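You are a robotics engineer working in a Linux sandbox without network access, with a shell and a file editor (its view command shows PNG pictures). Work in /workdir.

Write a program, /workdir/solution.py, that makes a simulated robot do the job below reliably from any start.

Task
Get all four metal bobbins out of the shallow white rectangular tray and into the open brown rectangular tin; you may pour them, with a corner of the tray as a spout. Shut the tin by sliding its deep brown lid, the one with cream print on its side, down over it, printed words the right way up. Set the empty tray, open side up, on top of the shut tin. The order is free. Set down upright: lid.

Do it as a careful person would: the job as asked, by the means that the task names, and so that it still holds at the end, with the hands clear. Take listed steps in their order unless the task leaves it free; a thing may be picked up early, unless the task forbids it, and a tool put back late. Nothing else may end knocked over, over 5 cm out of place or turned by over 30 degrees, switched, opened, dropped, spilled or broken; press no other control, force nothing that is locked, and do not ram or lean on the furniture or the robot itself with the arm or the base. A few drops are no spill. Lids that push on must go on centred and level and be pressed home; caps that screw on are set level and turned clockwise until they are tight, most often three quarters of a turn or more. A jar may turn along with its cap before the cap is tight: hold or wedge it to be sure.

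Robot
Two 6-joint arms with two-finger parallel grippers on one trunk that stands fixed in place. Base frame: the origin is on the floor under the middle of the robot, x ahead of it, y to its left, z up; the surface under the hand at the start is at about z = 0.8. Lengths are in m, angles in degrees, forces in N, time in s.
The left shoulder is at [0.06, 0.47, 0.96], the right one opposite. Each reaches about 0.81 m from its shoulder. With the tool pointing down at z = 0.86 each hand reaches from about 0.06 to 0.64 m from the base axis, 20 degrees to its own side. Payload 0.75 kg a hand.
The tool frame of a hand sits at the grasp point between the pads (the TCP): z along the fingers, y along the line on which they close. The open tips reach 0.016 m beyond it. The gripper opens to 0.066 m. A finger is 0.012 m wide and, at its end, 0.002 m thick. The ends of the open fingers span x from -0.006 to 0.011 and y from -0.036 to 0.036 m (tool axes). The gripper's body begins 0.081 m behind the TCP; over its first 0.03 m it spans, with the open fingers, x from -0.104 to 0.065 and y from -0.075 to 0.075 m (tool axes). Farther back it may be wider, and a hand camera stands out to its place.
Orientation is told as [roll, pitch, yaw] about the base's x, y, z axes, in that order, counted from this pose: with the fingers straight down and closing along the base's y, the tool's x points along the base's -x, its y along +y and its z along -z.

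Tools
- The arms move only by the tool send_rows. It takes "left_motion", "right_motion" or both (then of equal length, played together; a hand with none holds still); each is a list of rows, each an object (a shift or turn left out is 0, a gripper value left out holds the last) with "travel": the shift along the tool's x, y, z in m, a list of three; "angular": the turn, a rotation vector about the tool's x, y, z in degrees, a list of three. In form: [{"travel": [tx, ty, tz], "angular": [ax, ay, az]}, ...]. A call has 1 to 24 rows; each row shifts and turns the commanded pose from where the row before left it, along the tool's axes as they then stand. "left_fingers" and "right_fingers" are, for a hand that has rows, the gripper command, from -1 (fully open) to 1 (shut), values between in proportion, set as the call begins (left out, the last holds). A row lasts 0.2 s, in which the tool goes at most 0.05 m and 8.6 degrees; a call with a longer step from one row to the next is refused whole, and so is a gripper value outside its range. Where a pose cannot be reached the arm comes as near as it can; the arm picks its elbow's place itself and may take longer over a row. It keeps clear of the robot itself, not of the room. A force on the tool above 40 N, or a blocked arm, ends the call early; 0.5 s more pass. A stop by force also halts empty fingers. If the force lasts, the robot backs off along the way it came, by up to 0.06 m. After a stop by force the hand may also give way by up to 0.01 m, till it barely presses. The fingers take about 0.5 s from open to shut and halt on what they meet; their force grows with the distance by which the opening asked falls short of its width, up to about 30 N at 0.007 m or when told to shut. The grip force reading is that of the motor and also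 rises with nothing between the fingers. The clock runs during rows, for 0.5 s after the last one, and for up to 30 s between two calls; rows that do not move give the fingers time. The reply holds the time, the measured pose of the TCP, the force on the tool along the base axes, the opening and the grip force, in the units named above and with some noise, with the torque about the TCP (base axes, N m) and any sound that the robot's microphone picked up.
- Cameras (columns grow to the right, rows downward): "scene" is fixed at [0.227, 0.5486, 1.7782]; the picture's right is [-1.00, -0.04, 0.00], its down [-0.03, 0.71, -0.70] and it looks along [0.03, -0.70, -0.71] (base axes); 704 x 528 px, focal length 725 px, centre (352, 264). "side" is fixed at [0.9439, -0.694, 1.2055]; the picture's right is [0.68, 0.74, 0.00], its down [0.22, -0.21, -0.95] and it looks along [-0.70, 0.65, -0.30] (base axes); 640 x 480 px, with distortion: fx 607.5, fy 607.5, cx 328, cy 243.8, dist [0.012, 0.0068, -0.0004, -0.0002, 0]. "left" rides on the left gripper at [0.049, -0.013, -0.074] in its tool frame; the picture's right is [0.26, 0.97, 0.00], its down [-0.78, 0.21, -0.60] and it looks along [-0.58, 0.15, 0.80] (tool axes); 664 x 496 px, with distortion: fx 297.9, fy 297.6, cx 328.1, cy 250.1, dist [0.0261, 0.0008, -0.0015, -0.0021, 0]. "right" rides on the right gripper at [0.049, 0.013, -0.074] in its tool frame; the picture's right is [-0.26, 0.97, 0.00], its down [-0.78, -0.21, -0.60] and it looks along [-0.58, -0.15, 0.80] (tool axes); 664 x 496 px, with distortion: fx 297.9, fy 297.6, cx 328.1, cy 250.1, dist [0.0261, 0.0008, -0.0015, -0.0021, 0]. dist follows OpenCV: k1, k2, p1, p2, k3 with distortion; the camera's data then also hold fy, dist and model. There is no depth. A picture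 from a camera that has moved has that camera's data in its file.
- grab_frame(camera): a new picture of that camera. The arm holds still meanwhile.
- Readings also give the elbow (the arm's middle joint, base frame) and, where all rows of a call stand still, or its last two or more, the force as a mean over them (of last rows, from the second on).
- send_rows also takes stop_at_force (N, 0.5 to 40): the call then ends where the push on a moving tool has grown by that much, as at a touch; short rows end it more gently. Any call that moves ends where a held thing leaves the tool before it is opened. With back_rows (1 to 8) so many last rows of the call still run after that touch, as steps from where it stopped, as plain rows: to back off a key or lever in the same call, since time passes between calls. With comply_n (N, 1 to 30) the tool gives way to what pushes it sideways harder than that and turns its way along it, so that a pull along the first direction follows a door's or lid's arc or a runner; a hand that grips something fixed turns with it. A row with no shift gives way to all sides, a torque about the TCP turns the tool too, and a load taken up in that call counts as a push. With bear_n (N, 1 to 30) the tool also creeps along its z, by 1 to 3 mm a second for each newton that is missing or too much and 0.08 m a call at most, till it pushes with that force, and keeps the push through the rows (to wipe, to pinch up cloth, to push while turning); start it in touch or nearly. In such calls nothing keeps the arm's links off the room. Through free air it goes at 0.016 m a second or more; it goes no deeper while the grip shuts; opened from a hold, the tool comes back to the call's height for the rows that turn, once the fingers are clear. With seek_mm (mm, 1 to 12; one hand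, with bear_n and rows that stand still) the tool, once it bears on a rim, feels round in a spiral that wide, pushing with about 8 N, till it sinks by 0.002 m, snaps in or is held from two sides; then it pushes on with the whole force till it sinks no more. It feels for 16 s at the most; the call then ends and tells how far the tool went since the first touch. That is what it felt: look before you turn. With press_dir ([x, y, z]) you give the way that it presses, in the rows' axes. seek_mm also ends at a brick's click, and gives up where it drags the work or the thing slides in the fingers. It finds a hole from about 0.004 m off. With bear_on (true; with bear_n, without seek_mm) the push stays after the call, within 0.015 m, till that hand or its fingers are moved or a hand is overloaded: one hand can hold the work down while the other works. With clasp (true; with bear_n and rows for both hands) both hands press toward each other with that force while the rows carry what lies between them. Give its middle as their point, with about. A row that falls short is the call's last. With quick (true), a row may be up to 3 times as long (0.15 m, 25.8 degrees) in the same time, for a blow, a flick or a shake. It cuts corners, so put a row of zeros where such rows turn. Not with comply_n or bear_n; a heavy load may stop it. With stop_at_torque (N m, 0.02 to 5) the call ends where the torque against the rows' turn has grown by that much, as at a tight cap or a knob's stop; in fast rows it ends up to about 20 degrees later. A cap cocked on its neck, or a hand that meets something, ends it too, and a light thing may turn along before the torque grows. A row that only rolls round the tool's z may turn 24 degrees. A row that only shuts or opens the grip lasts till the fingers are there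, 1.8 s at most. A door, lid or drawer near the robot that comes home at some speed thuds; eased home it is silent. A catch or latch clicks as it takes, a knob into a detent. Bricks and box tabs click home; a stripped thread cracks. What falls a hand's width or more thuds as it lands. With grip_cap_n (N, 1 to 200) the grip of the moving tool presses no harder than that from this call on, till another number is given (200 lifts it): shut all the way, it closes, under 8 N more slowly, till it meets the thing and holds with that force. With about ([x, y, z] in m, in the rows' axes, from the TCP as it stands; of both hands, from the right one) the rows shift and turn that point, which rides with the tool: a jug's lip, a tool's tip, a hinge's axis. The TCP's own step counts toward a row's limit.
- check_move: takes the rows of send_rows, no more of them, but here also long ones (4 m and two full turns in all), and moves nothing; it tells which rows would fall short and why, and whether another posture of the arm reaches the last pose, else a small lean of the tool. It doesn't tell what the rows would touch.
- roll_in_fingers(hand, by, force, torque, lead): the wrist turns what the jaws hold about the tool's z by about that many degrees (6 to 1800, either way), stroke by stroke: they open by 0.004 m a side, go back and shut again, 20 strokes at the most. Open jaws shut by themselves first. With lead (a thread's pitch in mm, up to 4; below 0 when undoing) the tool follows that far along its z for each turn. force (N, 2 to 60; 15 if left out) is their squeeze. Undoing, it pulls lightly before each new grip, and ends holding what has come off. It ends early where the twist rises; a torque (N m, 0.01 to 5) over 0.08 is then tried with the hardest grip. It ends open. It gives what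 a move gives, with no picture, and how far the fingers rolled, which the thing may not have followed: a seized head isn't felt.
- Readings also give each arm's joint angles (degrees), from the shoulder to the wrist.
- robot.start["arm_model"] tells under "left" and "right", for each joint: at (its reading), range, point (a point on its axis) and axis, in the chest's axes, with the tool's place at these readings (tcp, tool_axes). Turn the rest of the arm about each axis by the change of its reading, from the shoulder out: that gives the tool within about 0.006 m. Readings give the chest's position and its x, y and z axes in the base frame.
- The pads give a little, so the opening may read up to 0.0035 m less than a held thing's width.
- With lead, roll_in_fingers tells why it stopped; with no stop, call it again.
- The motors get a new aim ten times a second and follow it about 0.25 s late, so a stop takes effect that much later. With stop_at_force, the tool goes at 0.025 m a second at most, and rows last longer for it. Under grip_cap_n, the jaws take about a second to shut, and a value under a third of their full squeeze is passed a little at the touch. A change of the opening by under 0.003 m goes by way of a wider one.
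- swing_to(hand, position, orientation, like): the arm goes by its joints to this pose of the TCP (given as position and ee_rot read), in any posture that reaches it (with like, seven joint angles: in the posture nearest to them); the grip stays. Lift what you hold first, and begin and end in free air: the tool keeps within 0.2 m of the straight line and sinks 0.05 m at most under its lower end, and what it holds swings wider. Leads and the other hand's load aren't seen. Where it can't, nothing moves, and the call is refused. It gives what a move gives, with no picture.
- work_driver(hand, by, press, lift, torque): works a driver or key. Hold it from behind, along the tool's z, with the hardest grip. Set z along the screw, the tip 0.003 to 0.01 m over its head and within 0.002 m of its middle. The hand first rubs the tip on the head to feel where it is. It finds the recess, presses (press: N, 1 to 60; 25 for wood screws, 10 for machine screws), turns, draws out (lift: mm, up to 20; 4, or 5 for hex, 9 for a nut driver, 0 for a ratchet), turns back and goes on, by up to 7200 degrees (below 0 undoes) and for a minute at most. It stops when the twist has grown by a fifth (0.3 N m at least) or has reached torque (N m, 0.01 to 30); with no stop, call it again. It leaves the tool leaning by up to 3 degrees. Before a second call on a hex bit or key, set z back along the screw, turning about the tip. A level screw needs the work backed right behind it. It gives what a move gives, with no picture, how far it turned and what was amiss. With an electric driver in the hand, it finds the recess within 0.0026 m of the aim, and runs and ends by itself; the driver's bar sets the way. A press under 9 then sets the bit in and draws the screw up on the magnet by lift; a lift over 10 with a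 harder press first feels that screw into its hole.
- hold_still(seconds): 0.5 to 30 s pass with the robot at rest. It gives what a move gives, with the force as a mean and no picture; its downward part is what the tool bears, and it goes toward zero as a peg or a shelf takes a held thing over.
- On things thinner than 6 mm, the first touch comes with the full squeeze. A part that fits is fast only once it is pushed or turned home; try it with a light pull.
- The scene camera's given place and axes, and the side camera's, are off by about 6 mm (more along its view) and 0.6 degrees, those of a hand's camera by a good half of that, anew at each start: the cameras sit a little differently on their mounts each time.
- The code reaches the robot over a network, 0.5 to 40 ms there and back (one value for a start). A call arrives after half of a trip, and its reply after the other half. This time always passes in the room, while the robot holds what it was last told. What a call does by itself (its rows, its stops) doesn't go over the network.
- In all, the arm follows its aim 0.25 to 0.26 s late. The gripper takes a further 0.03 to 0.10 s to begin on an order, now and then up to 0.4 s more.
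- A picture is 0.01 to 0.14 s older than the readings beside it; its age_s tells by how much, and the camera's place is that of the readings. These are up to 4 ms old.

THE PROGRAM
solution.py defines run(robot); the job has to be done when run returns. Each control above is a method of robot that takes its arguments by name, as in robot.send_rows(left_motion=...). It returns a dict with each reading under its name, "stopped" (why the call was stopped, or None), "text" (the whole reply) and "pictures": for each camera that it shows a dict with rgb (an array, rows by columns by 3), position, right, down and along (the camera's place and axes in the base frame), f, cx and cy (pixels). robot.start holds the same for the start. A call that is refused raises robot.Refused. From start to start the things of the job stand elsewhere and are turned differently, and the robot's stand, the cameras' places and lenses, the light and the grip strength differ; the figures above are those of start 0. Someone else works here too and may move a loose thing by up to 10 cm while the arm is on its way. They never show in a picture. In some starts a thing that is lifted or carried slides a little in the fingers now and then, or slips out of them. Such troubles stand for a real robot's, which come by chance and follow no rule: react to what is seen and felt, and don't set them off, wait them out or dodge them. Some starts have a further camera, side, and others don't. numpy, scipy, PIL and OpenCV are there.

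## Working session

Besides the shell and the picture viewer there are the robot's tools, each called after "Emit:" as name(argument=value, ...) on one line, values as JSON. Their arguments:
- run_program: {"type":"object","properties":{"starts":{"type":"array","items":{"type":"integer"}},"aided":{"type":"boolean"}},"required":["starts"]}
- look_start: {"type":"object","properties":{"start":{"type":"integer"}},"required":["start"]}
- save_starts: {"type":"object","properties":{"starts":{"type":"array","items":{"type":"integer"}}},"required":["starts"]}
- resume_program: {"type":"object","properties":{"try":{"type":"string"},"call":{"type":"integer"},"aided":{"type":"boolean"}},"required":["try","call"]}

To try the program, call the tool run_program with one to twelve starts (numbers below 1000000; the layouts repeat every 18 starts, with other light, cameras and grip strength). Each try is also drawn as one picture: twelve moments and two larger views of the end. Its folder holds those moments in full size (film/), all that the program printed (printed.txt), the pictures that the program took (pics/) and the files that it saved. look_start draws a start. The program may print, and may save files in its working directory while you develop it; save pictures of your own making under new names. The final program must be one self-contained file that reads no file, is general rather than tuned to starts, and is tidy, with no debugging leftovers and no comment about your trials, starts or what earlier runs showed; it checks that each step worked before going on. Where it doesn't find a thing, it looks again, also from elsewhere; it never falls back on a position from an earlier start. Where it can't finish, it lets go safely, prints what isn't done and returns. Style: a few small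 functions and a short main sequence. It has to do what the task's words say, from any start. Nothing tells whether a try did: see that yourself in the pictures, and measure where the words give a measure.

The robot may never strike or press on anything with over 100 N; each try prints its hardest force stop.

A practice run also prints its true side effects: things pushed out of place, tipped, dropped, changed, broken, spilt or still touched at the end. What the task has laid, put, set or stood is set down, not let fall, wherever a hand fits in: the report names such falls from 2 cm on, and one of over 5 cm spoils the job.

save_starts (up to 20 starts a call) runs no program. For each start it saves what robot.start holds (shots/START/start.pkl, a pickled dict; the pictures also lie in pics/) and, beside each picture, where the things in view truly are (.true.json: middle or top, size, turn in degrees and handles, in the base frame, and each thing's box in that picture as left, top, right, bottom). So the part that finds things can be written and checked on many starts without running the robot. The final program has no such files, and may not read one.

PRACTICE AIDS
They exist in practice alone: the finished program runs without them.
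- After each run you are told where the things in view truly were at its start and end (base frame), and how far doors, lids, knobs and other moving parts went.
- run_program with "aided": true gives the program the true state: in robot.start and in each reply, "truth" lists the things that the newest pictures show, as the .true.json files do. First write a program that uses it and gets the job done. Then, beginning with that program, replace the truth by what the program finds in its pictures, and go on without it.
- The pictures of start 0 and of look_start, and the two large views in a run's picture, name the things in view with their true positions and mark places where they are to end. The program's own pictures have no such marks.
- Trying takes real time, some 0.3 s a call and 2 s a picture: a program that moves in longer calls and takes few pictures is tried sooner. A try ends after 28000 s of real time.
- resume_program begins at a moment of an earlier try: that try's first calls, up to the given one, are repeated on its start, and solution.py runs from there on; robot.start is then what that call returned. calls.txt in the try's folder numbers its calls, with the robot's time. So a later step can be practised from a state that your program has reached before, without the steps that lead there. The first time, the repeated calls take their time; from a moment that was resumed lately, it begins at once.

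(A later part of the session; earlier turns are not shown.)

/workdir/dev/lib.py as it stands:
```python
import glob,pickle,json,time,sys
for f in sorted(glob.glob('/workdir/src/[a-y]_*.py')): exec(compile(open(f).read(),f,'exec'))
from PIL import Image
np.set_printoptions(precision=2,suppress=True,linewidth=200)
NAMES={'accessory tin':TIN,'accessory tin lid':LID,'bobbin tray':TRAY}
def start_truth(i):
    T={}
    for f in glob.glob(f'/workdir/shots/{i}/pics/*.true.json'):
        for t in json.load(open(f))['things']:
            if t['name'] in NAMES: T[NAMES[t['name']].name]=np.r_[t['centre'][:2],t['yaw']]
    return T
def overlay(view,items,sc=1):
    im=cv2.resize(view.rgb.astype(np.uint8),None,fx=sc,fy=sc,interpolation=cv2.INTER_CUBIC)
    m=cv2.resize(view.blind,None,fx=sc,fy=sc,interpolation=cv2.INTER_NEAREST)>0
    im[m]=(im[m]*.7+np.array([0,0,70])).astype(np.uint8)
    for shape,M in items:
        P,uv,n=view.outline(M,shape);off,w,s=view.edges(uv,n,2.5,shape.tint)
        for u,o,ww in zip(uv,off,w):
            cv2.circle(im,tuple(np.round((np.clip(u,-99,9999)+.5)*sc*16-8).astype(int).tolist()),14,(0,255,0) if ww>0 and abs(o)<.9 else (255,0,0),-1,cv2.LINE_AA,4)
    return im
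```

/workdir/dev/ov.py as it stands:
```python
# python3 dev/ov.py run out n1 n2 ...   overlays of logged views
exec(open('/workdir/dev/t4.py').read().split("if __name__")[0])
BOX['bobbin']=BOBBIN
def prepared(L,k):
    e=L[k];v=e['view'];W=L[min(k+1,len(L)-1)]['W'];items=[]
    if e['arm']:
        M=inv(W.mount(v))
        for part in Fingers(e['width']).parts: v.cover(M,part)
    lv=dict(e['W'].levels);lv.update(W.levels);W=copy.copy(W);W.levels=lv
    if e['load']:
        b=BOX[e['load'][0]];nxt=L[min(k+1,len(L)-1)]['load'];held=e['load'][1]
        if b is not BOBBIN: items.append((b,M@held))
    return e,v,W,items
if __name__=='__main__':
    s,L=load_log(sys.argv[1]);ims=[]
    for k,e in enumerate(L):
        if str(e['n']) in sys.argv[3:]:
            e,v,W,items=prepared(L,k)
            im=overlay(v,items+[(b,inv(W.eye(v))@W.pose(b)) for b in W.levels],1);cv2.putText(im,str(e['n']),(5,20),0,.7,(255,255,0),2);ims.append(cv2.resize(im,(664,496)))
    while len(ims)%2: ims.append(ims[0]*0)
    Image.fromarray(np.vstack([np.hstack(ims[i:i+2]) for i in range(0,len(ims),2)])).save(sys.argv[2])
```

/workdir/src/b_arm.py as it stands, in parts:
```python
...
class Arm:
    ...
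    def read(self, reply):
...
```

View /workdir/pics/a.png

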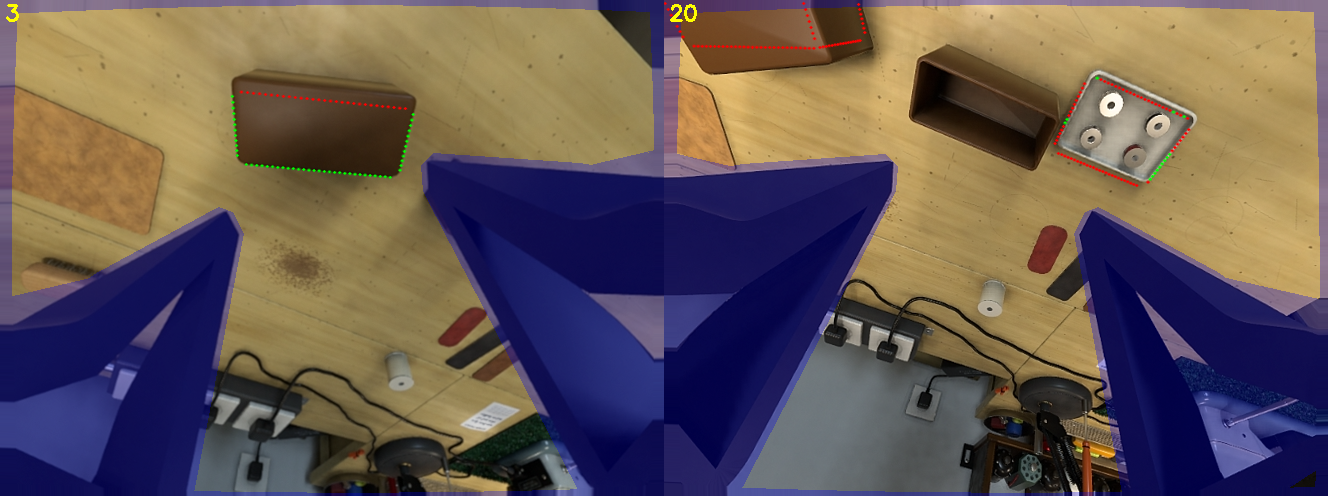

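```bash
cd /workdir && python3 - <<'EOF'
t4=open('dev/t4.py').read().split("if __name__")[0]
ov=open('dev/ov.py').read()
prep=ov[ov.index("BOX['bobbin']"):ov.index("if __name__=='__main__'")]
open('dev/logs.py','w').write(t4+prep)
open('dev/ov.py','w').write("exec(open('/workdir/dev/logs.py').read())\n"+ov[ov.index("if __name__=='__main__'"):])
s=open('dev/t10.py').read().split('\n',1)[1]
open('dev/t10.py','w').write("exec(open('/workdir/dev/logs.py').read())\n"+s)
EOF
python3 dev/t10.py runs/007_start0 runs/008_start* runs/006_start12
```

```text
{'tin': 29, 'lid': 51}
```

View /workdir/pics/a.png

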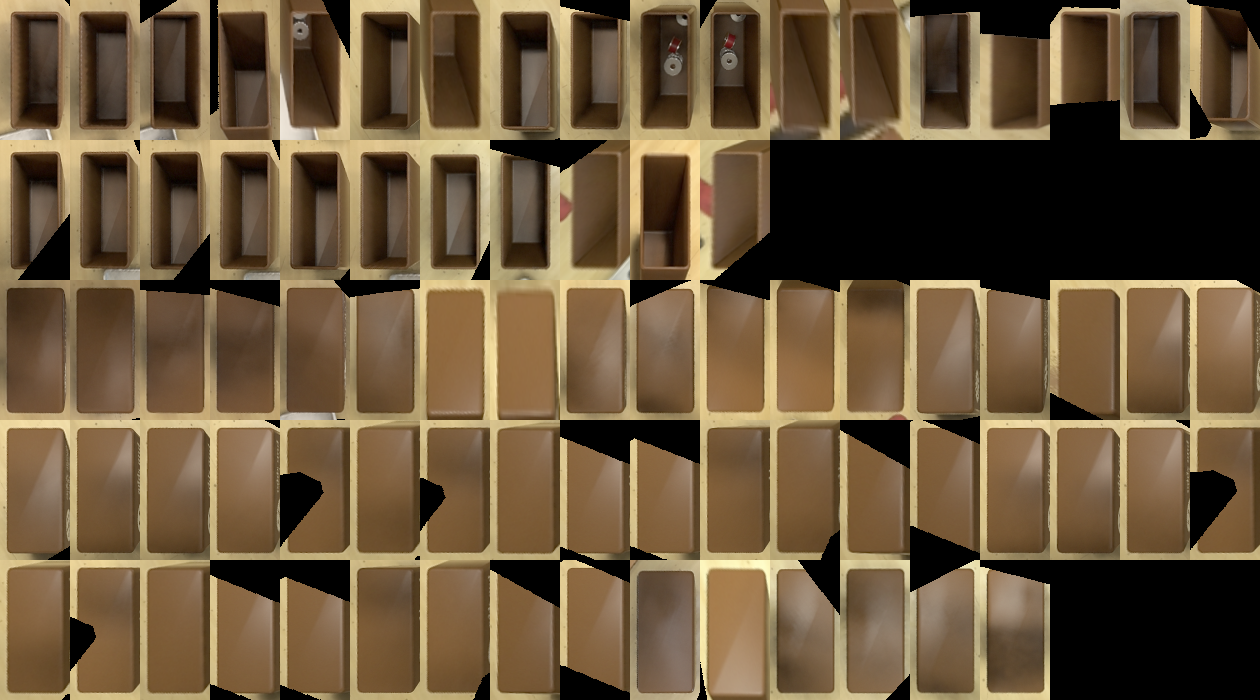

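```bash
cd /workdir; ls; ls src dev runs; wc -l src/*; cat dev/build.sh; cat src/a_geom.py src/b_arm.py
```

```text
__pycache__
dev
pics
runs
shots
solution.py
src
src_v0
start0
dev:
a1.py
a2.py
a3.py
a4.py
a5.py
a6.py
a7.py
a8.py
build.sh
e2.py
e3.py
e4.py
e5.py
explib.py
kin.py
lag.py
lib.py
logs.py
ls.py
mont.py
ov.py
sub.py
t1.py
t10.py
t2.py
t3.py
t4.py
t5.py
t6.py
t7.py
t8.py
t9.py
v2.py
vis.py
xl.py
z_log.py

runs:
002_start1
003_start12
003_start4
004_start12
005_start12
006_start12
007_start0
008_start3
008_start4
008_start8

src:
a_geom.py
b_arm.py
c_vision.py
d_world.py
e_cell.py
f_steps.py
   74 src/a_geom.py
  171 src/b_arm.py
  234 src/c_vision.py
  133 src/d_world.py
  188 src/e_cell.py
  216 src/f_steps.py
 1016 total
#!/bin/sh
cd /workdir; if [ "$1" = final ]; then cat src/[a-y]_*.py > solution.py; else cat src/[a-y]_*.py dev/z_log.py > solution.py; fi; python3 -m py_compile solution.py && wc -l solution.py
import copy
import itertools
from types import SimpleNamespace

import cv2
import numpy as np
from scipy.spatial.transform import Rotation as Rot

TABLE = 0.8
UP = np.array([0., 0, 1])


# ---------------------------------------------------------------- poses

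def pose(p=(0, 0, 0), turn=(0, 0, 0)):
    """4x4 pose from a place and a rotation vector in degrees."""
    T = np.eye(4)
    T[:3, :3] = cv2.Rodrigues(np.radians(np.array(turn, float)))[0]
    T[:3, 3] = p
    return T


def spin(angle):
    return pose(turn=(0, 0, angle))


def nudge(six):
    return pose(six[:3], six[3:])


def unit(vectors):
    return vectors / (np.linalg.norm(vectors, axis=-1, keepdims=True) + 1e-12)


def inv(T):
    U = np.eye(4)
    U[:3, :3] = T[:3, :3].T
    U[:3, 3] = -T[:3, :3].T @ T[:3, 3]
    return U


def apply(T, points):
    return np.asarray(points) @ T[:3, :3].T + T[:3, 3]


def twist(T):
    """Place and rotation vector (degrees) of a pose, as six numbers."""
    return np.r_[T[:3, 3], Rot.from_matrix(T[:3, :3]).as_rotvec(degrees=True)]


def shifted(T, by):
    return pose(by) @ T


def heading(T):
    return np.degrees(np.arctan2(T[1, 0], T[0, 0]))


def wrap(angle, period=360):
    return (angle + period / 2) % period - period / 2


def grid(xs, ys, z):
    return np.stack(np.meshgrid(xs, ys, [z], indexing='ij'), -1)[:, :, 0]


def ring(length, width, radius, z, n=4):
    """Corner points of a rounded rectangle, counterclockwise."""
    out = []
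    for k, (sx, sy) in enumerate([(1, 1), (-1, 1), (-1, -1), (1, -1)]):
        a = np.linspace(0, np.pi / 2, n) + k * np.pi / 2
        out.append(np.c_[sx * (length / 2 - radius) + radius * np.cos(a),
                         sy * (width / 2 - radius) + radius * np.sin(a), np.full(n, z)])
    return np.vstack(out)


# ---------------------------------------------------------------- arms

JOINTS = [0, 1, 3, 4, 5, 6]
FLIP = np.diag([-1., 1, -1, 1])
OPEN = .066
PINCH = np.array([.0025, 0, .015])  # where the fingertips meet, in the tool frame
# How far a joint's aim leads it while it turns up, and down, and the most that is ever asked.
LEAD_UP = np.array([.08, .15, .15, 0, 0, .15])
LEAD_DOWN = np.array([-.08, -1, 0, -.1, -.1, -.15])
LEAD_MOST = np.array([.7, 3, 2.2, 1.2, 1.5, 1])


class Trouble(Exception):
    """A step did not work out."""


class OutOfReach(Trouble):
    """No arm can do what a step needs."""


def pinching(place, yaw, lean=(0, 0, 0)):
    """Tool pose with the fingertips at a place: pointing down, turned by yaw, then leant."""
    return pose(place, lean) @ spin(yaw) @ FLIP @ pose(-PINCH)


class Chain:
    """Kinematics of one arm; angles are in degrees."""

    def __init__(self, start, hand):
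        model = start['arm_model'][hand]
        chest = pose(start['chest position'])
        chest[:3, :3] = np.array(start['chest axes']).T
        self.zero = np.array(model['at'])[JOINTS]
        self.limits = np.array(model['range'])[JOINTS]
        self.points = apply(chest, model['point'])[JOINTS]
        axes = np.array(model['axis'])[JOINTS] @ chest[:3, :3].T
        self.axes = axes / np.linalg.norm(axes, axis=1)[:, None]
        self.tool = pose(apply(chest, model['tcp']))
        self.tool[:3, :3] = Rot.from_matrix(chest[:3, :3] @ np.array(model['tool_axes']).T).as_matrix()

    def links(self, q):
        """Tool pose, and the point and axis of each joint."""
        T, points, axes = np.eye(4), [], []
        for point, axis, angle in zip(self.points, self.axes, q - self.zero):
            points.append(apply(T, point))
            axes.append(T[:3, :3] @ axis)
            turn = pose(turn=axis * angle)
            turn[:3, 3] = point - turn[:3, :3] @ point
            T = T @ turn
        return T @ self.tool, np.array(points), np.array(axes)

    def forward(self, q):
        return self.links(q)[0]

    def inverse(self, goal, q):
        """Joint angles near q that give this tool pose, or None."""
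        for _ in range(25):
            T, points, axes = self.links(q)
            miss = np.r_[goal[:3, 3] - T[:3, 3], cv2.Rodrigues(goal[:3, :3] @ T[:3, :3].T)[0][:, 0]]
            if np.abs(miss).max() < 2e-5:
                return q
            J = np.c_[np.cross(axes, T[:3, 3] - points), axes].T
            step = np.degrees(np.linalg.solve(J.T @ J + 1e-7 * np.eye(6), J.T @ miss))
            q = q + step / max(1, np.abs(step).max() / 25)
        return None


class Arm:
    """One arm, moved by true tool poses; the world knows its errors."""

    def __init__(self, robot, world, hand):
        self.robot, self.world, self.hand = robot, world, hand
        self.chain = Chain(robot.start, hand)
        self.shoulder = self.chain.points[1]
        self.side = 1 if hand == 'left' else -1
        self.read(robot.start)
        self.aim = self.q
        self.opening = OPEN   # as last ordered
        self.load = None      # the thing in the fingers
        self.held = None      # and its pose in the tool frame
        self.calibrated = False

    def read(self, reply):
        T = pose(reply[self.hand + '_position'])
        T[:3, :3] = Rot.from_euler('xyz', reply[self.hand + '_ee_rot'], degrees=True).as_matrix() @ FLIP[:3, :3]
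        angles = np.array(reply[self.hand + '_joint angles'])[JOINTS]
        finer = self.chain.inverse(T, angles)
        self.q = angles if finer is None else finer
        self.width = reply[self.hand + '_width']
        self.push = reply[self.hand + '_ft_force'][2]

    def pose(self):
        return self.chain.forward(self.q + self.world.joint_errors(self, self.q))

    def outward(self, place):
        return unit((place - self.shoulder) * [1, 1, 0])

    def solve(self, goal, spare=0):
        """Joint readings that put the tool at the goal, with so many degrees to spare, or None."""
        wrist = apply(goal, [0, 0, -.2]) - self.shoulder
        if np.linalg.norm(wrist) > .602 - spare / 1000:
            return None
        waist = np.degrees(np.arctan2(wrist[1], wrist[0]))
        q = self.chain.inverse(goal, np.array([waist, 20, 75, 0, 90, wrap(waist - heading(goal @ FLIP))]))
        if q is None:
            return None
        q[5] = wrap(q[5])
        q = q - self.world.joint_errors(self, q)
        low, high = self.chain.limits.T
        return q if q[2] > 18 and abs(q[3]) < 80 and np.all((q > low + 3 + spare) & (q < high - 3 - spare)) else None

    def need(self, goal):
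        q = self.solve(goal)
        if q is None:
            raise OutOfReach(f'the {self.hand} arm does not reach')
        return q

    def send(self, aim, pace, **options):
        """Turns the joints evenly to a new aim, by at most `pace` metres a row."""
        change = twist(inv(self.chain.forward(self.aim)) @ self.chain.forward(aim))
        count = int(max(np.linalg.norm(change[:3]) / pace, np.abs(aim - self.aim).max() / (pace * 180))) + 1
        while True:
            path = [self.chain.forward(q) for q in np.linspace(self.aim, aim, count + 1)]
            steps = np.array([twist(inv(a) @ b) for a, b in zip(path, path[1:])])
            if np.linalg.norm(steps[:, :3], axis=1).max() < .049 and np.linalg.norm(steps[:, 3:], axis=1).max() < 8.4:
                break
            count += 1
        rows = [{'travel': step[:3].tolist(), 'angular': step[3:].tolist()} for step in steps]
        self.aim = aim
        for first in range(0, count, 24):
            reply = self.robot.send_rows(**{self.hand + '_motion': rows[first:first + 24]}, **options)
            self.read(reply)
            if reply['stopped'] or 'out of reach' in reply['text']:
                self.aim = self.q
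                raise Trouble(f"the {self.hand} arm was stopped: {reply['stopped'] or 'out of reach'}")

    def travel(self, goal):
        q = self.need(goal)
        self.send(q + np.where(q > self.q, LEAD_UP, LEAD_DOWN), .04 if self.opening else .025)

    def creep(self, goal):
        """Goes to a near pose, making up for the joints' friction."""
        q = self.need(goal)
        lead = np.clip(self.aim - self.q, -LEAD_MOST, LEAD_MOST)
        lead = np.where(q - self.q > LEAD_MOST / 10, np.maximum(lead, LEAD_UP), lead)
        lead = np.where(self.q - q > LEAD_MOST / 10, np.minimum(lead, LEAD_DOWN), lead)
        self.send(q + lead, .008)

    def glide(self, goals, slack=.007):
        """Follows near poses closely; gives up where the tool is held back."""
        for goal in goals:
            sinking = goal[2, 3] < self.pose()[2, 3]
            self.creep(goal)
            if sinking and self.pose()[2, 3] - goal[2, 3] > slack:
                raise Trouble(f'the {self.hand} hand met something')

    def approach(self, goal, way, distance):
        """Comes to the goal from so far along this way."""
        self.travel(shifted(goal, way * distance))
        self.glide([shifted(goal, way * part) for part in (.07, .052, .036, .022, .01, 0) if part < distance - .008])

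    def withdraw(self, way, distance):
        start = self.pose()
        self.glide([shifted(start, way * part) for part in (.006, .018, .035) if part < distance])
        self.travel(shifted(start, way * distance))

    def grip(self, opening):
        self.opening = opening
        self.read(self.robot.send_rows(**{self.hand + '_motion': [{}, {}], self.hand + '_fingers': 1 - 2 * opening / OPEN}))
```

```bash
cd /workdir; cat src/c_vision.py src/d_world.py
```

```text
# ---------------------------------------------------------------- pictures

# Weights on log(r, g, b) that make a thing stand out from the table.
BROWN = np.float32([2, -2.6, .2])
WHITE = np.float32([-1, 0, 1.3])
DARK = np.float32([-.35, -.35, -.1])
SIDES = np.array([[1., 0, 0], [0, 1, 0], [-1, 0, 0], [0, -1, 0]])
WALL, FLOOR = .003, .004
MIRROR = .36  # a glossy wall seen flatter than this cosine mirrors the table


class Box:
    """A thing with a rounded rectangular outline; its frame is in the middle of its foot.

    Each of its lines is (inset, height, low, high): it shows while the cosine between its
    side's normal and the line of sight lies between low and high.
    """

    def __init__(self, name, size, radius, tint, lines, hollow=False):
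        self.name, self.size, self.radius = name, np.array(size), radius
        self.tint, self.lines, self.hollow = tint, lines, hollow
        self.corners = np.vstack([ring(size[0], size[1], radius, z) for z in (0, size[2])])
        self.sides = [(normal, normal * self.size / 2, np.cross(UP, normal),
                       abs(np.cross(UP, normal) @ self.size) / 2 - radius - .001) for normal in SIDES]

    def gap(self, points):
        """Distance of points from the outline as seen from above, below zero inside."""
        beyond = np.abs(points[..., :2]) - self.size[:2] / 2 + self.radius
        return np.linalg.norm(np.maximum(beyond, 0), axis=-1) + np.minimum(beyond.max(-1), 0) - self.radius

    def clearance(self, points):
        """Least distance of points from the walls."""
        gaps = abs(self.gap(points) + WALL / 2) - WALL / 2 if self.hollow else self.gap(points)
        return np.maximum(gaps, points[:, 2] - self.size[2]).min()

    def faint(self, points):
        """Which points of the outline lie on the inner rim, which does not always show."""
        return self.gap(points) < -WALL / 2

    def contour(self, eye):
        """Points and directions of the outline that shows from this place."""
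        points, ways = [], []
        for (normal, middle, way, half), (inset, z, low, high) in itertools.product(self.sides, self.lines):
            row = middle - inset * normal + z * UP + np.linspace(-half, half, int(half / .002) + 3)[:, None] * way
            facing = unit(eye - row) @ normal
            points.append(row[(facing > low) & (facing < high)])
            ways.append(np.tile(way, (len(points[-1]), 1)))
        for signs in itertools.product((1, -1), repeat=2) if self.size[2] > .03 else ():
            axis = np.r_[signs * (self.size[:2] / 2 - self.radius), 0]
            sight = unit(eye - axis - self.size / 2 * UP)
            facing = signs * sight[:2]
            if facing.prod() < 0 and facing.max() > MIRROR:
                normal = unit(np.cross(UP, sight))
                sign = np.sign(normal[:2] @ signs)
                heights = np.linspace(.004, self.size[2] - .006, 16)[:, None]
                points.append(axis + sign * self.radius * normal + heights * UP)
                ways.append(np.tile(sign * UP, (16, 1)))
        return np.vstack(points), np.vstack(ways)


TIN = Box('tin', (.118, .05, .075), .005, BROWN, [(0, .0745, -1, .03), (WALL, .0745, .03, 1), (0, 0, MIRROR, 1)], True)
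LID = Box('lid', (.126, .058, .074), .005, BROWN, [(0, .073, -1, .12), (0, 0, MIRROR, 1)])
TRAY = Box('tray', (.11, .075, .012), .007, WHITE, [(0, .0115, -1, 1)], True)
BOBBIN = Box('bobbin', (.021, .021, .011), .0105, WHITE, [])


class Fingers:
    """The fingers at an opening, in the tool frame, as their own camera sees them."""
    tint = DARK
    OUTLINE = np.array([[15.6, 17.6, -20], [8.3, 1.7, 16.4], [6, .1, 15.2], [-1.2, 0, 15.1], [-21.3, 5.6, -40]]) / 1000
    BLADE = np.array([[9.5, 3, 17.5], [7, -1, 16.5], [-2, -1, 16.5], [-2, 3, 16.5], [16.5, 19, -20],
                      [19, 1, -20], [-32, 7, -66], [-30, 30, -50], [17, 30, -40], [20, 5, -60]]) / 1000
    ROOT = np.array([[x, y, z] for x, z in ((18, -26), (24, -34), (28, -43), (30, -55), (0, -50))
                     for y in (3, 46)]) / 1000

    def __init__(self, width):
        self.parts, points, ways = [], [], []
        for sign in (-1, 1):
            outline, *parts = [(part + [0, width / 2, 0]) * [1, sign, 1]
                               for part in (self.OUTLINE, self.BLADE, self.ROOT)]
            self.parts += parts
            for first, count in ((0, 14), (2, 6), (3, 14)):
                way = outline[first + 1] - outline[first]
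                points.append(outline[first] + way * np.linspace(.12, .88, count)[:, None])
                ways.append(np.tile(sign * unit(way), (count, 1)))
        self.edges = np.vstack(points), np.vstack(ways)

    def faint(self, points):
        return np.zeros(len(points), bool)

    def contour(self, eye):
        return self.edges


def sample(image, pixels, outside=0):
    rows = pixels.reshape(len(pixels), -1, 2).astype(np.float32)
    values = cv2.remap(image, rows, None, cv2.INTER_LINEAR, borderValue=outside)
    return values.reshape(pixels.shape[:-1] + image.shape[2:])


class View:
    """A picture with the lens distortion taken out."""

    def __init__(self, camera, picture, arm=None):
        self.camera, self.arm = camera, arm
        self.angles = arm.q if arm else None
        self.given = pose(picture['position'])
        self.given[:3, :3] = Rot.from_matrix(np.c_[picture['right'], picture['down'], picture['along']]).as_matrix()
        self.focal = np.array([picture['f'], picture.get('fy', picture['f'])])
        self.centre = np.array([picture['cx'], picture['cy']]) - .5
        rgb = np.asarray(picture['rgb'])
        lens = np.c_[np.r_[np.diag(self.focal), [[0, 0]]], np.r_[self.centre, 1]]
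        maps = cv2.initUndistortRectifyMap(lens, np.array(picture.get('dist', [0.] * 5)), None, lens,
                                           rgb.shape[1::-1], cv2.CV_32FC1)
        self.rgb = np.float32(cv2.remap(rgb, *maps, cv2.INTER_CUBIC, borderMode=cv2.BORDER_REPLICATE))
        self.blind = cv2.remap(np.zeros(rgb.shape[:2], np.uint8), *maps, cv2.INTER_NEAREST, borderValue=1)

    def pixels(self, M, points):
        """Where the points of a frame M (given in the camera's frame) show."""
        points = apply(M, points)
        return points[..., :2] / np.maximum(points[..., 2:], .004) * self.focal + self.centre

    def cover(self, M, points, margin=0):
        hull = cv2.convexHull(self.pixels(M, points).astype(np.int32))
        cv2.fillConvexPoly(self.blind, hull, 1)
        cv2.polylines(self.blind, [hull], True, 1, 2 * margin + 1)

    def slopes(self, tint, blur):
        """Gradient of the tint, scaled to the height of a step."""
        level = cv2.GaussianBlur(np.log(self.rgb + 12) @ tint, (0, 0), blur)
        slopes = np.dstack([cv2.Sobel(level, -1, 1, 0), cv2.Sobel(level, -1, 0, 1)]) * (blur * 2.5 / 8)
        return slopes * (1 - self.blind[..., None])

    def outline(self, M, shape):
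        """Points of the shape's outline, their pixels and the outward normals there."""
        points, ways = shape.contour(inv(M)[:3, 3])
        pixels = self.pixels(M, points)
        along = unit(self.pixels(M, points + ways * 1e-4) - pixels)
        return points, pixels, np.c_[-along[:, 1], along[:, 0]]

    def edges(self, pixels, normals, reach, tint):
        """For each pixel: how far along its normal the best edge is, its weight, and whether it is in sight."""
        steps = np.arange(-reach - 2, reach + 2.01, .5)
        across = np.c_[-normals[:, 1], normals[:, 0]][:, None, None] * np.array([-1.5, 0, 1.5])[:, None]
        strips = pixels[:, None, None] + steps[:, None, None] * normals[:, None, None] + across
        rgb, blind = sample(self.rgb, strips).mean(2), sample(self.blind, strips, 1).max(2) > 0
        level = np.log(rgb + 12) @ tint
        jump = np.linalg.norm(rgb[:, 5:-3] - rgb[:, 3:-5], axis=2)
        contrast = jump / (np.linalg.norm(rgb[:, 4:-4], axis=2) + 40)
        merit = np.sqrt(np.clip((level[:, :-8] - level[:, 8:]) / .4, 0, 1) * np.clip(contrast / .12, 0, 1.5))
        merit *= ~(blind[:, :-8] | blind[:, 4:-4] | blind[:, 8:])
        merit[:, 1:-1] *= (jump[:, 1:-1] >= jump[:, :-2]) & (jump[:, 1:-1] > jump[:, 2:])
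        merit[:, [0, -1]] = 0
        steps, rows = steps[4:-4], np.arange(len(pixels))
        best = np.maximum(np.argmax(merit * np.sqrt(jump) * np.exp(-.5 * (steps / reach) ** 2), 1), 1)
        before, peak, after = (jump[rows, best + k] for k in (-1, 0, 1))
        offsets = steps[best] + .25 * np.clip((before - after) / np.minimum(before - 2 * peak + after, -1e-6), -1, 1)
        weights = np.minimum(merit[rows, best], 1)
        return offsets, weights * (weights > .3), ~blind[:, blind.shape[1] // 2]

    def fit(self, shape, M, spread, reach, step=np.zeros(6)):
        """Fits the shape's outline to the edges, near the pose M with this covariance."""
        prior = np.linalg.inv(spread)
        for reach in np.geomspace(reach, 2.5, 4).tolist() + [2.5]:
            T = M @ nudge(step)
            points, pixels, normals = self.outline(T, shape)
            offsets, weights, in_sight = self.edges(pixels, normals, reach, shape.tint)
            seen = apply(T, points)
            pull = normals * self.focal
            pull = np.c_[pull, -np.sum(pull * seen[:, :2], 1) / seen[:, 2]] / seen[:, 2:] @ T[:3, :3]
            J = np.c_[pull, np.radians(np.cross(points, pull))]
            change, scale = np.zeros(6), max(reach / 4, .6)
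            for slack in (3, 3, 1, 1, 1, 1):
                misses = offsets - J @ change
                trust = weights / (1 + (misses / scale / slack) ** 2) ** 2 / (2 * scale) ** 2
                information = J.T @ (trust[:, None] * J) + prior
                change = np.linalg.solve(information, J.T @ (trust * offsets) - prior @ step)
            step = step + change
        hits = (weights > 0) & (abs(misses) < .9)
        due = hits | ~shape.faint(points)
        return SimpleNamespace(step=step, spread=np.linalg.inv(information), strain=step @ prior @ step,
                               share=hits.sum() / max(np.sum(due & in_sight), .55 * due.sum()))

    def scan(self, eye, box, level, xs, ys, yaws):
        """How well the box, standing at this level, matches the picture on a grid of places and yaws."""
        feet = grid(xs, ys, level).reshape(-1, 3)
        distance = np.linalg.norm(feet.mean(0) + box.size * UP - eye[:3, 3])
        slopes = self.slopes(box.tint, max(1.3, .7 * (xs[1] - xs[0]) * self.focal[0] / distance))
        scores = np.zeros((len(feet), len(yaws)))
        for k, yaw in enumerate(yaws):
            turn = spin(yaw)
            for normal, middle, way, half in box.sides:
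                middles = feet + apply(turn, middle)
                facing = unit(eye[:3, 3] - middles - box.size / 2 * UP) @ apply(turn, normal)
                middles[:, 2] += box.size[2] * ((facing < MIRROR) | (box is TRAY))
                first, last = (self.pixels(inv(eye), middles + apply(turn, way) * end) for end in (-half, half))
                along = unit(last - first)
                row = first[:, None] + (last - first)[:, None] * np.linspace(0, 1, 6)[:, None]
                found = sample(slopes, np.clip(row, -9, 9999))
                scores[:, k] += np.clip(found[..., 0] * along[:, 1:] - found[..., 1] * along[:, :1], -.1, .3).mean(1)
        return scores.reshape(len(xs), len(ys), len(yaws))

    def search(self, eye, box, level, low, high, count):
        """The likeliest places (x, y, yaw) of the box between two corners of the table."""
        xs, ys = (np.arange(a, b, .007) for a, b in zip(low, high))
        yaws = np.arange(0, 180, 10)
        scores, places = self.scan(eye, box, level, xs, ys, yaws), []
        fine = np.linspace(-1, 1, 9)
        for _ in range(count):
            i, j, k = np.unravel_index(scores.argmax(), scores.shape)
            scores[max(i - 2, 0):i + 3, max(j - 2, 0):j + 3] = -1
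            axes = xs[i] + .008 * fine, ys[j] + .008 * fine, yaws[k] + 9 * fine
            best = np.unravel_index(self.scan(eye, box, level, *axes).argmax(), (9, 9, 9))
            places.append(np.array([axis[n] for axis, n in zip(axes, best)]))
        return places

    def bobbins(self, eye, middle, radius):
        """Feet of the bobbins that stand around this place, known by their rim and their hole."""
        steps = np.arange(-radius, radius, .0005)
        feet = middle + grid(steps, steps, 0)
        pixels = self.pixels(inv(eye), feet + BOBBIN.size * UP)
        level = cv2.GaussianBlur(np.log(sample(self.rgb, pixels).mean(2) + 12), (0, 0), 1)
        slopes = np.dstack(np.gradient(level)) * (sample(self.blind, pixels, 1) == 0)[..., None]
        rim = hole = 0
        for angle in np.linspace(0, 2 * np.pi, 32, endpoint=False):
            way = np.array([np.cos(angle), np.sin(angle)])
            across, along = slopes @ way, abs(slopes @ [-way[1], way[0]])
            rim += np.roll(np.tanh((abs(across) - along) / .02), np.rint(-21 * way).astype(int), (0, 1)) / 32
            hole += np.roll(np.tanh((across - along) / .03), np.rint(-6.2 * way).astype(int), (0, 1)) / 32
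        scores = cv2.GaussianBlur(np.sqrt(np.maximum(rim, 0) * np.maximum(hole, 0)), (0, 0), 1)
        peaks = (scores > .35) & (scores == cv2.dilate(scores, np.ones((41, 41))))
        return list(feet[peaks][np.argsort(-scores[peaks])])


# ---------------------------------------------------------------- what is known

def spreads(mm, degrees):
    return np.r_[np.ones(3) * mm / 1000, np.ones(3) * degrees]


class World:
    """Kalman filter over the places of the things and the errors of the arms and cameras."""

    def __init__(self):
        doubts = {'play': [.06, .12, .15, .2, .2, .2], 'scene': spreads([6, 6, 12], .7), 'side': spreads([6, 6, 12], .7)}
        for hand in ('left', 'right'):
            doubts[hand + ' joints'] = [.6, .8, 1, 2, 1.5, 2, 1, 1]
            doubts[hand] = spreads([4, 4, 6], .35)
        for box in (TIN, LID, TRAY):
            doubts[box.name] = [.03, .03, 15]
        ends = np.cumsum([len(doubt) for doubt in doubts.values()])
        self.slots = {name: np.arange(end - len(doubts[name]), end) for name, end in zip(doubts, ends)}
        self.doubts = np.concatenate(list(doubts.values()))
        self.x, self.P = np.zeros(ends[-1]), np.diag(self.doubts ** 2)
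        self.levels = {}  # foot heights of the things that have been found

    def forget(self, name, value):
        slots = self.slots[name]
        self.x[slots], self.P[slots], self.P[:, slots] = value, 0, 0
        self.P[slots, slots] = self.doubts[slots] ** 2

    def put(self, box, place, level=TABLE):
        self.forget(box.name, place)
        self.levels[box] = level

    def pose(self, box, x=None):
        place = (self.x if x is None else x)[self.slots[box.name]]
        return pose((*place[:2], self.levels[box]), (0, 0, place[2]))

    def joint_errors(self, arm, q, x=None):
        """True less read joint angles: fixed offsets, and sag under the arm's weight."""
        errors = (self.x if x is None else x)[self.slots[arm.hand + ' joints']]
        points = arm.chain.links(q)[1]
        levers = np.linalg.norm((points[4] - points[1:3])[:, :2], axis=1) / .3
        return errors[:6] + np.r_[0, errors[6:] * (levers - [1.5, 1]), 0, 0, 0]

    def mount(self, view, x=None):
        """Pose of a hand's camera in its tool frame."""
        error = (self.x if x is None else x)[self.slots[view.camera]]
        return inv(view.arm.chain.forward(view.angles)) @ view.given @ nudge(error)

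    def eye(self, view, x=None):
        """True pose of the camera that took this view."""
        x = self.x if x is None else x
        if not view.arm:
            return view.given @ nudge(x[self.slots[view.camera]])
        q = view.angles + self.joint_errors(view.arm, view.angles, x) + x[self.slots['play']]
        return view.arm.chain.forward(q) @ self.mount(view, x)

    def measure(self, view, shape, model, names, reach, step=np.zeros(6), floor=spreads([.25, .25, .4], [.5, .5, .15])):
        """Fits a shape whose pose in the camera is model(x); the result can be given to absorb."""
        M, H = model(self.x), np.zeros((6, len(self.x)))
        for slot in np.concatenate([self.slots[name] for name in names]):
            x = self.x.copy()
            x[slot] += self.doubts[slot] / 100
            H[:, slot] = twist(inv(M) @ model(x)) * 100 / self.doubts[slot]
        expected = H @ self.P @ H.T + np.diag(floor ** 2)
        fit = view.fit(shape, M, expected, reach, step)
        fit.gain, fit.expected = self.P @ H.T @ np.linalg.inv(expected), expected
        return fit

    def absorb(self, fit):
        self.x = self.x + fit.gain @ fit.step
        self.P = self.P - fit.gain @ (fit.expected - fit.spread) @ fit.gain.T

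    def measure_box(self, view, box, place=None):
        names = [box.name, view.camera] + (['play', view.camera + ' joints'] if view.arm else [])
        step = np.zeros(6)
        if place is not None:
            step = twist(inv(self.pose(box)) @ pose((*place[:2], self.levels[box]), (0, 0, place[2])))
            step[5] = wrap(step[5], 180)
        reach = max(5, .005 * view.focal[0] / (self.eye(view)[2, 3] - self.levels[box] - box.size[2]))
        return self.measure(view, box, lambda x: inv(self.eye(view, x)) @ self.pose(box, x), names, reach, step)

    def calibrate(self, view, fingers):
        """Finds how a hand's camera sits from the fingers in its picture, if they show clearly."""
        steps = np.arange(-15, 16) * .0006
        shifts = np.stack(np.meshgrid(steps, steps, steps[::2] * 1.7), -1).reshape(-1, 1, 3)
        M = inv(self.mount(view))
        points, _, normals = view.outline(M, fingers)
        slopes = sample(view.slopes(DARK, 2.5), view.pixels(M, points + shifts))
        shift = shifts[np.clip(-np.sum(slopes * normals, 2), 0, .4).mean(1).argmax(), 0]
        fit = self.measure(view, fingers, lambda x: inv(self.mount(view, x)), [view.camera], 4,
                           np.r_[shift, 0, 0, 0], spreads(.15, .2))
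        if fit.share > .82:
            self.absorb(fit)
        return fit.share > .82

    def place(self, box):
        return self.x[self.slots[box.name]].copy()

    def guesses(self, view, box, level, low, high, count):
        """Places in the view that look like the box, with their fits, the best first."""
        eye, found = self.eye(view), []
        for place in view.search(eye, box, level, low, high, count):
            if all(other is box or self.levels[other] != level or np.hypot(*(self.place(other) - place)[:2]) > .04
                   for other in self.levels):
                trial = copy.copy(self)
                trial.x, trial.P, trial.levels = self.x.copy(), self.P.copy(), dict(self.levels)
                trial.put(box, place, level)
                found.append((place, trial.measure_box(view, box)))
        return sorted(found, key=lambda guess: guess[1].strain / 50 - guess[1].share)

    def spot(self, view, box, near=None, radius=.13, level=None):
        """Looks for the box in a view, where it was and then around; tells whether it was seen."""
        level = level or self.levels.get(box, TABLE)
        known = self.levels.get(box) == level
        fit = self.measure_box(view, box) if known else None
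        if not (known and sound(fit)):
            near = (self.place(box) if near is None else near)[:2]
            guesses = self.guesses(view, box, level, near - radius, near + radius, 2) if radius else []
            if not guesses or not sound(guesses[0][1]):
                return False
            place = guesses[0][0]
            place[2] = self.place(box)[2] + wrap(place[2] - self.place(box)[2], 180)
            fit = self.measure_box(view, box, place) if known and np.hypot(*(place - self.place(box))[:2]) < .04 else None
            if fit is None or not sound(fit):
                self.put(box, place, level)
                fit = guesses[0][1]
        self.absorb(fit)
        return True


def sound(fit):
    return fit.share > .8 and fit.strain < 14
```

```bash
cd /workdir; cat src/e_cell.py
```

```text
# ---------------------------------------------------------------- looking and planning

AREA = np.array([[.15, -.62], [.66, .42]])  # the part of the table where things are sought
CRUISE = TABLE + .1                         # no part of a hand or its load travels lower


def hand_points(opening):
    """Points on the fingers and on the face of the gripper's body, in the tool frame."""
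    depths = np.arange(0, 86, 4)
    outer = np.interp(depths, [0, 36, 56, 97], [2, 18, 26, 42])
    fingers = [[2.5 + x * min(3.75 + .36 * depth, 25), sign * (opening * 500 + y * thick), 16 - depth]
               for depth, thick in zip(depths, outer) for x in (-1, 0, 1) for y in (0, 1) for sign in (-1, 1)]
    body = grid(np.linspace(-104, 65, 9), np.linspace(-75, 75, 8), -81).reshape(-1, 3)
    return np.vstack([fingers, body]) / 1000


def choose(options, what):
    """The cheapest option whose poses its arm reaches."""
    for option in sorted(options, key=lambda option: option.cost):
        if all(option.arm.solve(T, 6) is not None for T in option.poses):
            return option
    raise OutOfReach(f'no arm reaches {what}')


def twisting(arm, T):
    """Cost of turning the wrist away from its middle and of stretching the arm."""
    wrist = apply(T, [0, 0, -.2]) - arm.shoulder
    turn = wrap(heading(T @ FLIP) - np.degrees(np.arctan2(wrist[1], wrist[0])))
    return (turn / 120) ** 2 + max(np.linalg.norm(wrist) - .54, 0) * 25


def crowding(clearance):
    """Cost of passing things at this distance."""
    return max(.004 - clearance, 0) * 2000 + max(.012 - clearance, 0) * 50


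def in_sight(arm, distance):
    """A place this far ahead of the tool that its camera sees past the fingers and their load."""
    if arm.load is TRAY:
        return .012, -.07 * np.sign(arm.held[1, 3]), distance
    if arm.load in (TIN, LID):
        return .012, -.105 * arm.side, distance
    return .032 - .2 * distance, 0, distance


class Cell:
    """The robot with what it knows."""

    def __init__(self, robot):
        self.robot, self.world = robot, World()
        self.arms = [Arm(robot, self.world, hand) for hand in ('right', 'left')]
        self.overview = [View(camera, picture) for camera, picture in robot.start['pictures'].items()
                         if camera in ('scene', 'side')]
        self.out = list(self.arms)  # the arms that are not parked
        self.surveyed = set()
        self.loose = 4              # bobbins that have not been put into the tin

    def holder(self, thing):
        return next((arm for arm in self.arms if arm.load is thing), None)

    def lowest(self, arm, T):
        points = hand_points(OPEN)
        if arm.load:
            points = np.vstack([points, apply(arm.held, arm.load.corners)])
        return apply(T, points)[:, 2].min()

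    def rise(self, arm, way=UP):
        missing = CRUISE - self.lowest(arm, arm.pose())
        if missing > 0:
            arm.withdraw(way, (missing + .005) / way[2])

    def park(self, arm):
        if arm in self.out:
            self.rise(arm)
            arm.travel(pinching((.33, .42 * arm.side, 1.09), 0))
            self.out.remove(arm)

    def use(self, arm):
        for other in self.arms:
            if other is not arm:
                self.park(other)
        self.out = [arm] if arm else []
        return arm

    def photo(self, camera, arm=None):
        return View(camera, self.robot.grab_frame(camera=camera)['pictures'][camera], arm)

    def look_over(self):
        """Takes new pictures with the fixed cameras, with the empty hands out of the way."""
        self.use(next((arm for arm in self.arms if arm.load), None))
        self.overview = [self.photo(view.camera) for view in self.overview]

    def look(self, arm):
        """A view from the arm's camera, with the fingers and their load blanked out."""
        view = self.photo(arm.hand, arm)
        fingers = Fingers(arm.width)
        self.world.forget('play', 0)
        if not arm.calibrated and arm.opening == OPEN:
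            arm.calibrated = self.world.calibrate(view, fingers)
        M = inv(self.world.mount(view))
        for part in fingers.parts:
            view.cover(M, part)
        if arm.load:
            if arm.load is not BOBBIN:
                self.follow_load(view, M)
            view.cover(M @ arm.held, arm.load.corners, 4)
        return view

    def follow_load(self, view, M):
        """Measures how the load has slid or turned between the fingertips."""
        arm = view.arm
        pinch = inv(arm.held) @ pose(PINCH - .005 * UP)
        slips = np.diag([.005, .0002, .005, 3 if arm.load is TRAY else .2, 6, .3]) / 100
        ways = np.array([twist(pinch @ nudge(slip) @ inv(pinch)) for slip in slips]) * 100
        fit = view.fit(arm.load, M @ arm.held, ways.T @ ways, 24)
        if fit.share > .65:
            arm.held = arm.held @ nudge(fit.step)

    def top(self, box):
        return apply(self.world.pose(box), box.size * UP)

    def overlook(self, arms, target, height, turn=0, like=None):
        """Brings a camera over a target, with the tool turned like a given pose if it can, and gives its view."""
        options = []
        for arm, lean, yaw in itertools.product(arms, (0, 10, 20, 30, 40), range(-180, 180, 20)):
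            outward = arm.outward(target)
            T = pinching(target, np.degrees(np.arctan2(outward[1], outward[0])) + turn) if like is None else like
            T = pose(turn=np.cross(outward, UP) * lean) @ spin(yaw) @ T
            T = shifted(T, target - apply(T, in_sight(arm, height)))
            cost = lean / 10 + abs(yaw) / 30 + np.linalg.norm(target - arm.shoulder)
            options.append(SimpleNamespace(cost=cost, arm=arm, poses=[shifted(T, UP * max(CRUISE - self.lowest(arm, T), 0))]))
        plan = choose(options, 'a place to look from')
        self.use(plan.arm).travel(plan.poses[0])
        return self.look(plan.arm)

    def hints(self, box, level):
        """Places where the box may be: the last known, what the fixed cameras suggest, then all over."""
        if box in self.world.levels:
            yield self.world.place(box)
            self.look_over()
        guesses = [guess for view in self.overview for guess in self.world.guesses(view, box, level, *AREA, 5)[:2]]
        for place, fit in sorted(guesses, key=lambda guess: -guess[1].share):
            yield place
        for y in (-.2, 0, .2, -.4):
            yield np.array([.38, y])

    def locate(self, box, arms=None, level=None):
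        """Finds the box with a hand's camera; gives the view that shows it."""
        level = level or self.world.levels.get(box, TABLE)
        for place in self.hints(box, level):
            for height, turn in ((.15, 0), (.2, 60)):
                try:
                    view = self.overlook(arms or self.arms, np.r_[place[:2], level + box.size[2]], height, turn)
                except OutOfReach:
                    break
                if view.arm.calibrated and self.world.spot(view, box, place, level=level):
                    return view
        raise Trouble(f'the {box.name} is not to be found')

    def survey(self, arm, *boxes):
        """Looks at each box from several sides, once, which also shows the errors of that arm."""
        for box in boxes:
            if (arm, box) not in self.surveyed:
                arm.grip(OPEN)
                for height, turn in ((.2, -80), (.14, 80)):
                    self.watch(self.overlook([arm], self.top(box), height, turn), box)
                self.surveyed.add((arm, box))

    def watch(self, view, box):
        """Brings all known things up to date with a view; tells whether it shows the box."""
        return box in [other for other in sorted(self.world.levels, key=lambda other: other is not box)
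                       if self.world.spot(view, other, radius=.13 if other is box else 0)]

    def confirm(self, arm, box, like, height=.125):
        """Takes a last look at the box before the hand goes there; it must be where it was."""
        before = self.world.pose(box)
        if not self.watch(self.overlook([arm], self.top(box), height, like=like), box):
            self.locate(box, [arm])
        change = twist(inv(before) @ self.world.pose(box))
        if np.linalg.norm(change[:3]) > .015 or abs(change[5]) > 8:
            raise Trouble(f'the {box.name} has been moved')

    def clearance(self, points, but=None):
        """Least distance of points from the things on the table."""
        return min([1] + [box.clearance(apply(inv(self.world.pose(box)), points))
                          for box in self.world.levels if box is not but])
```

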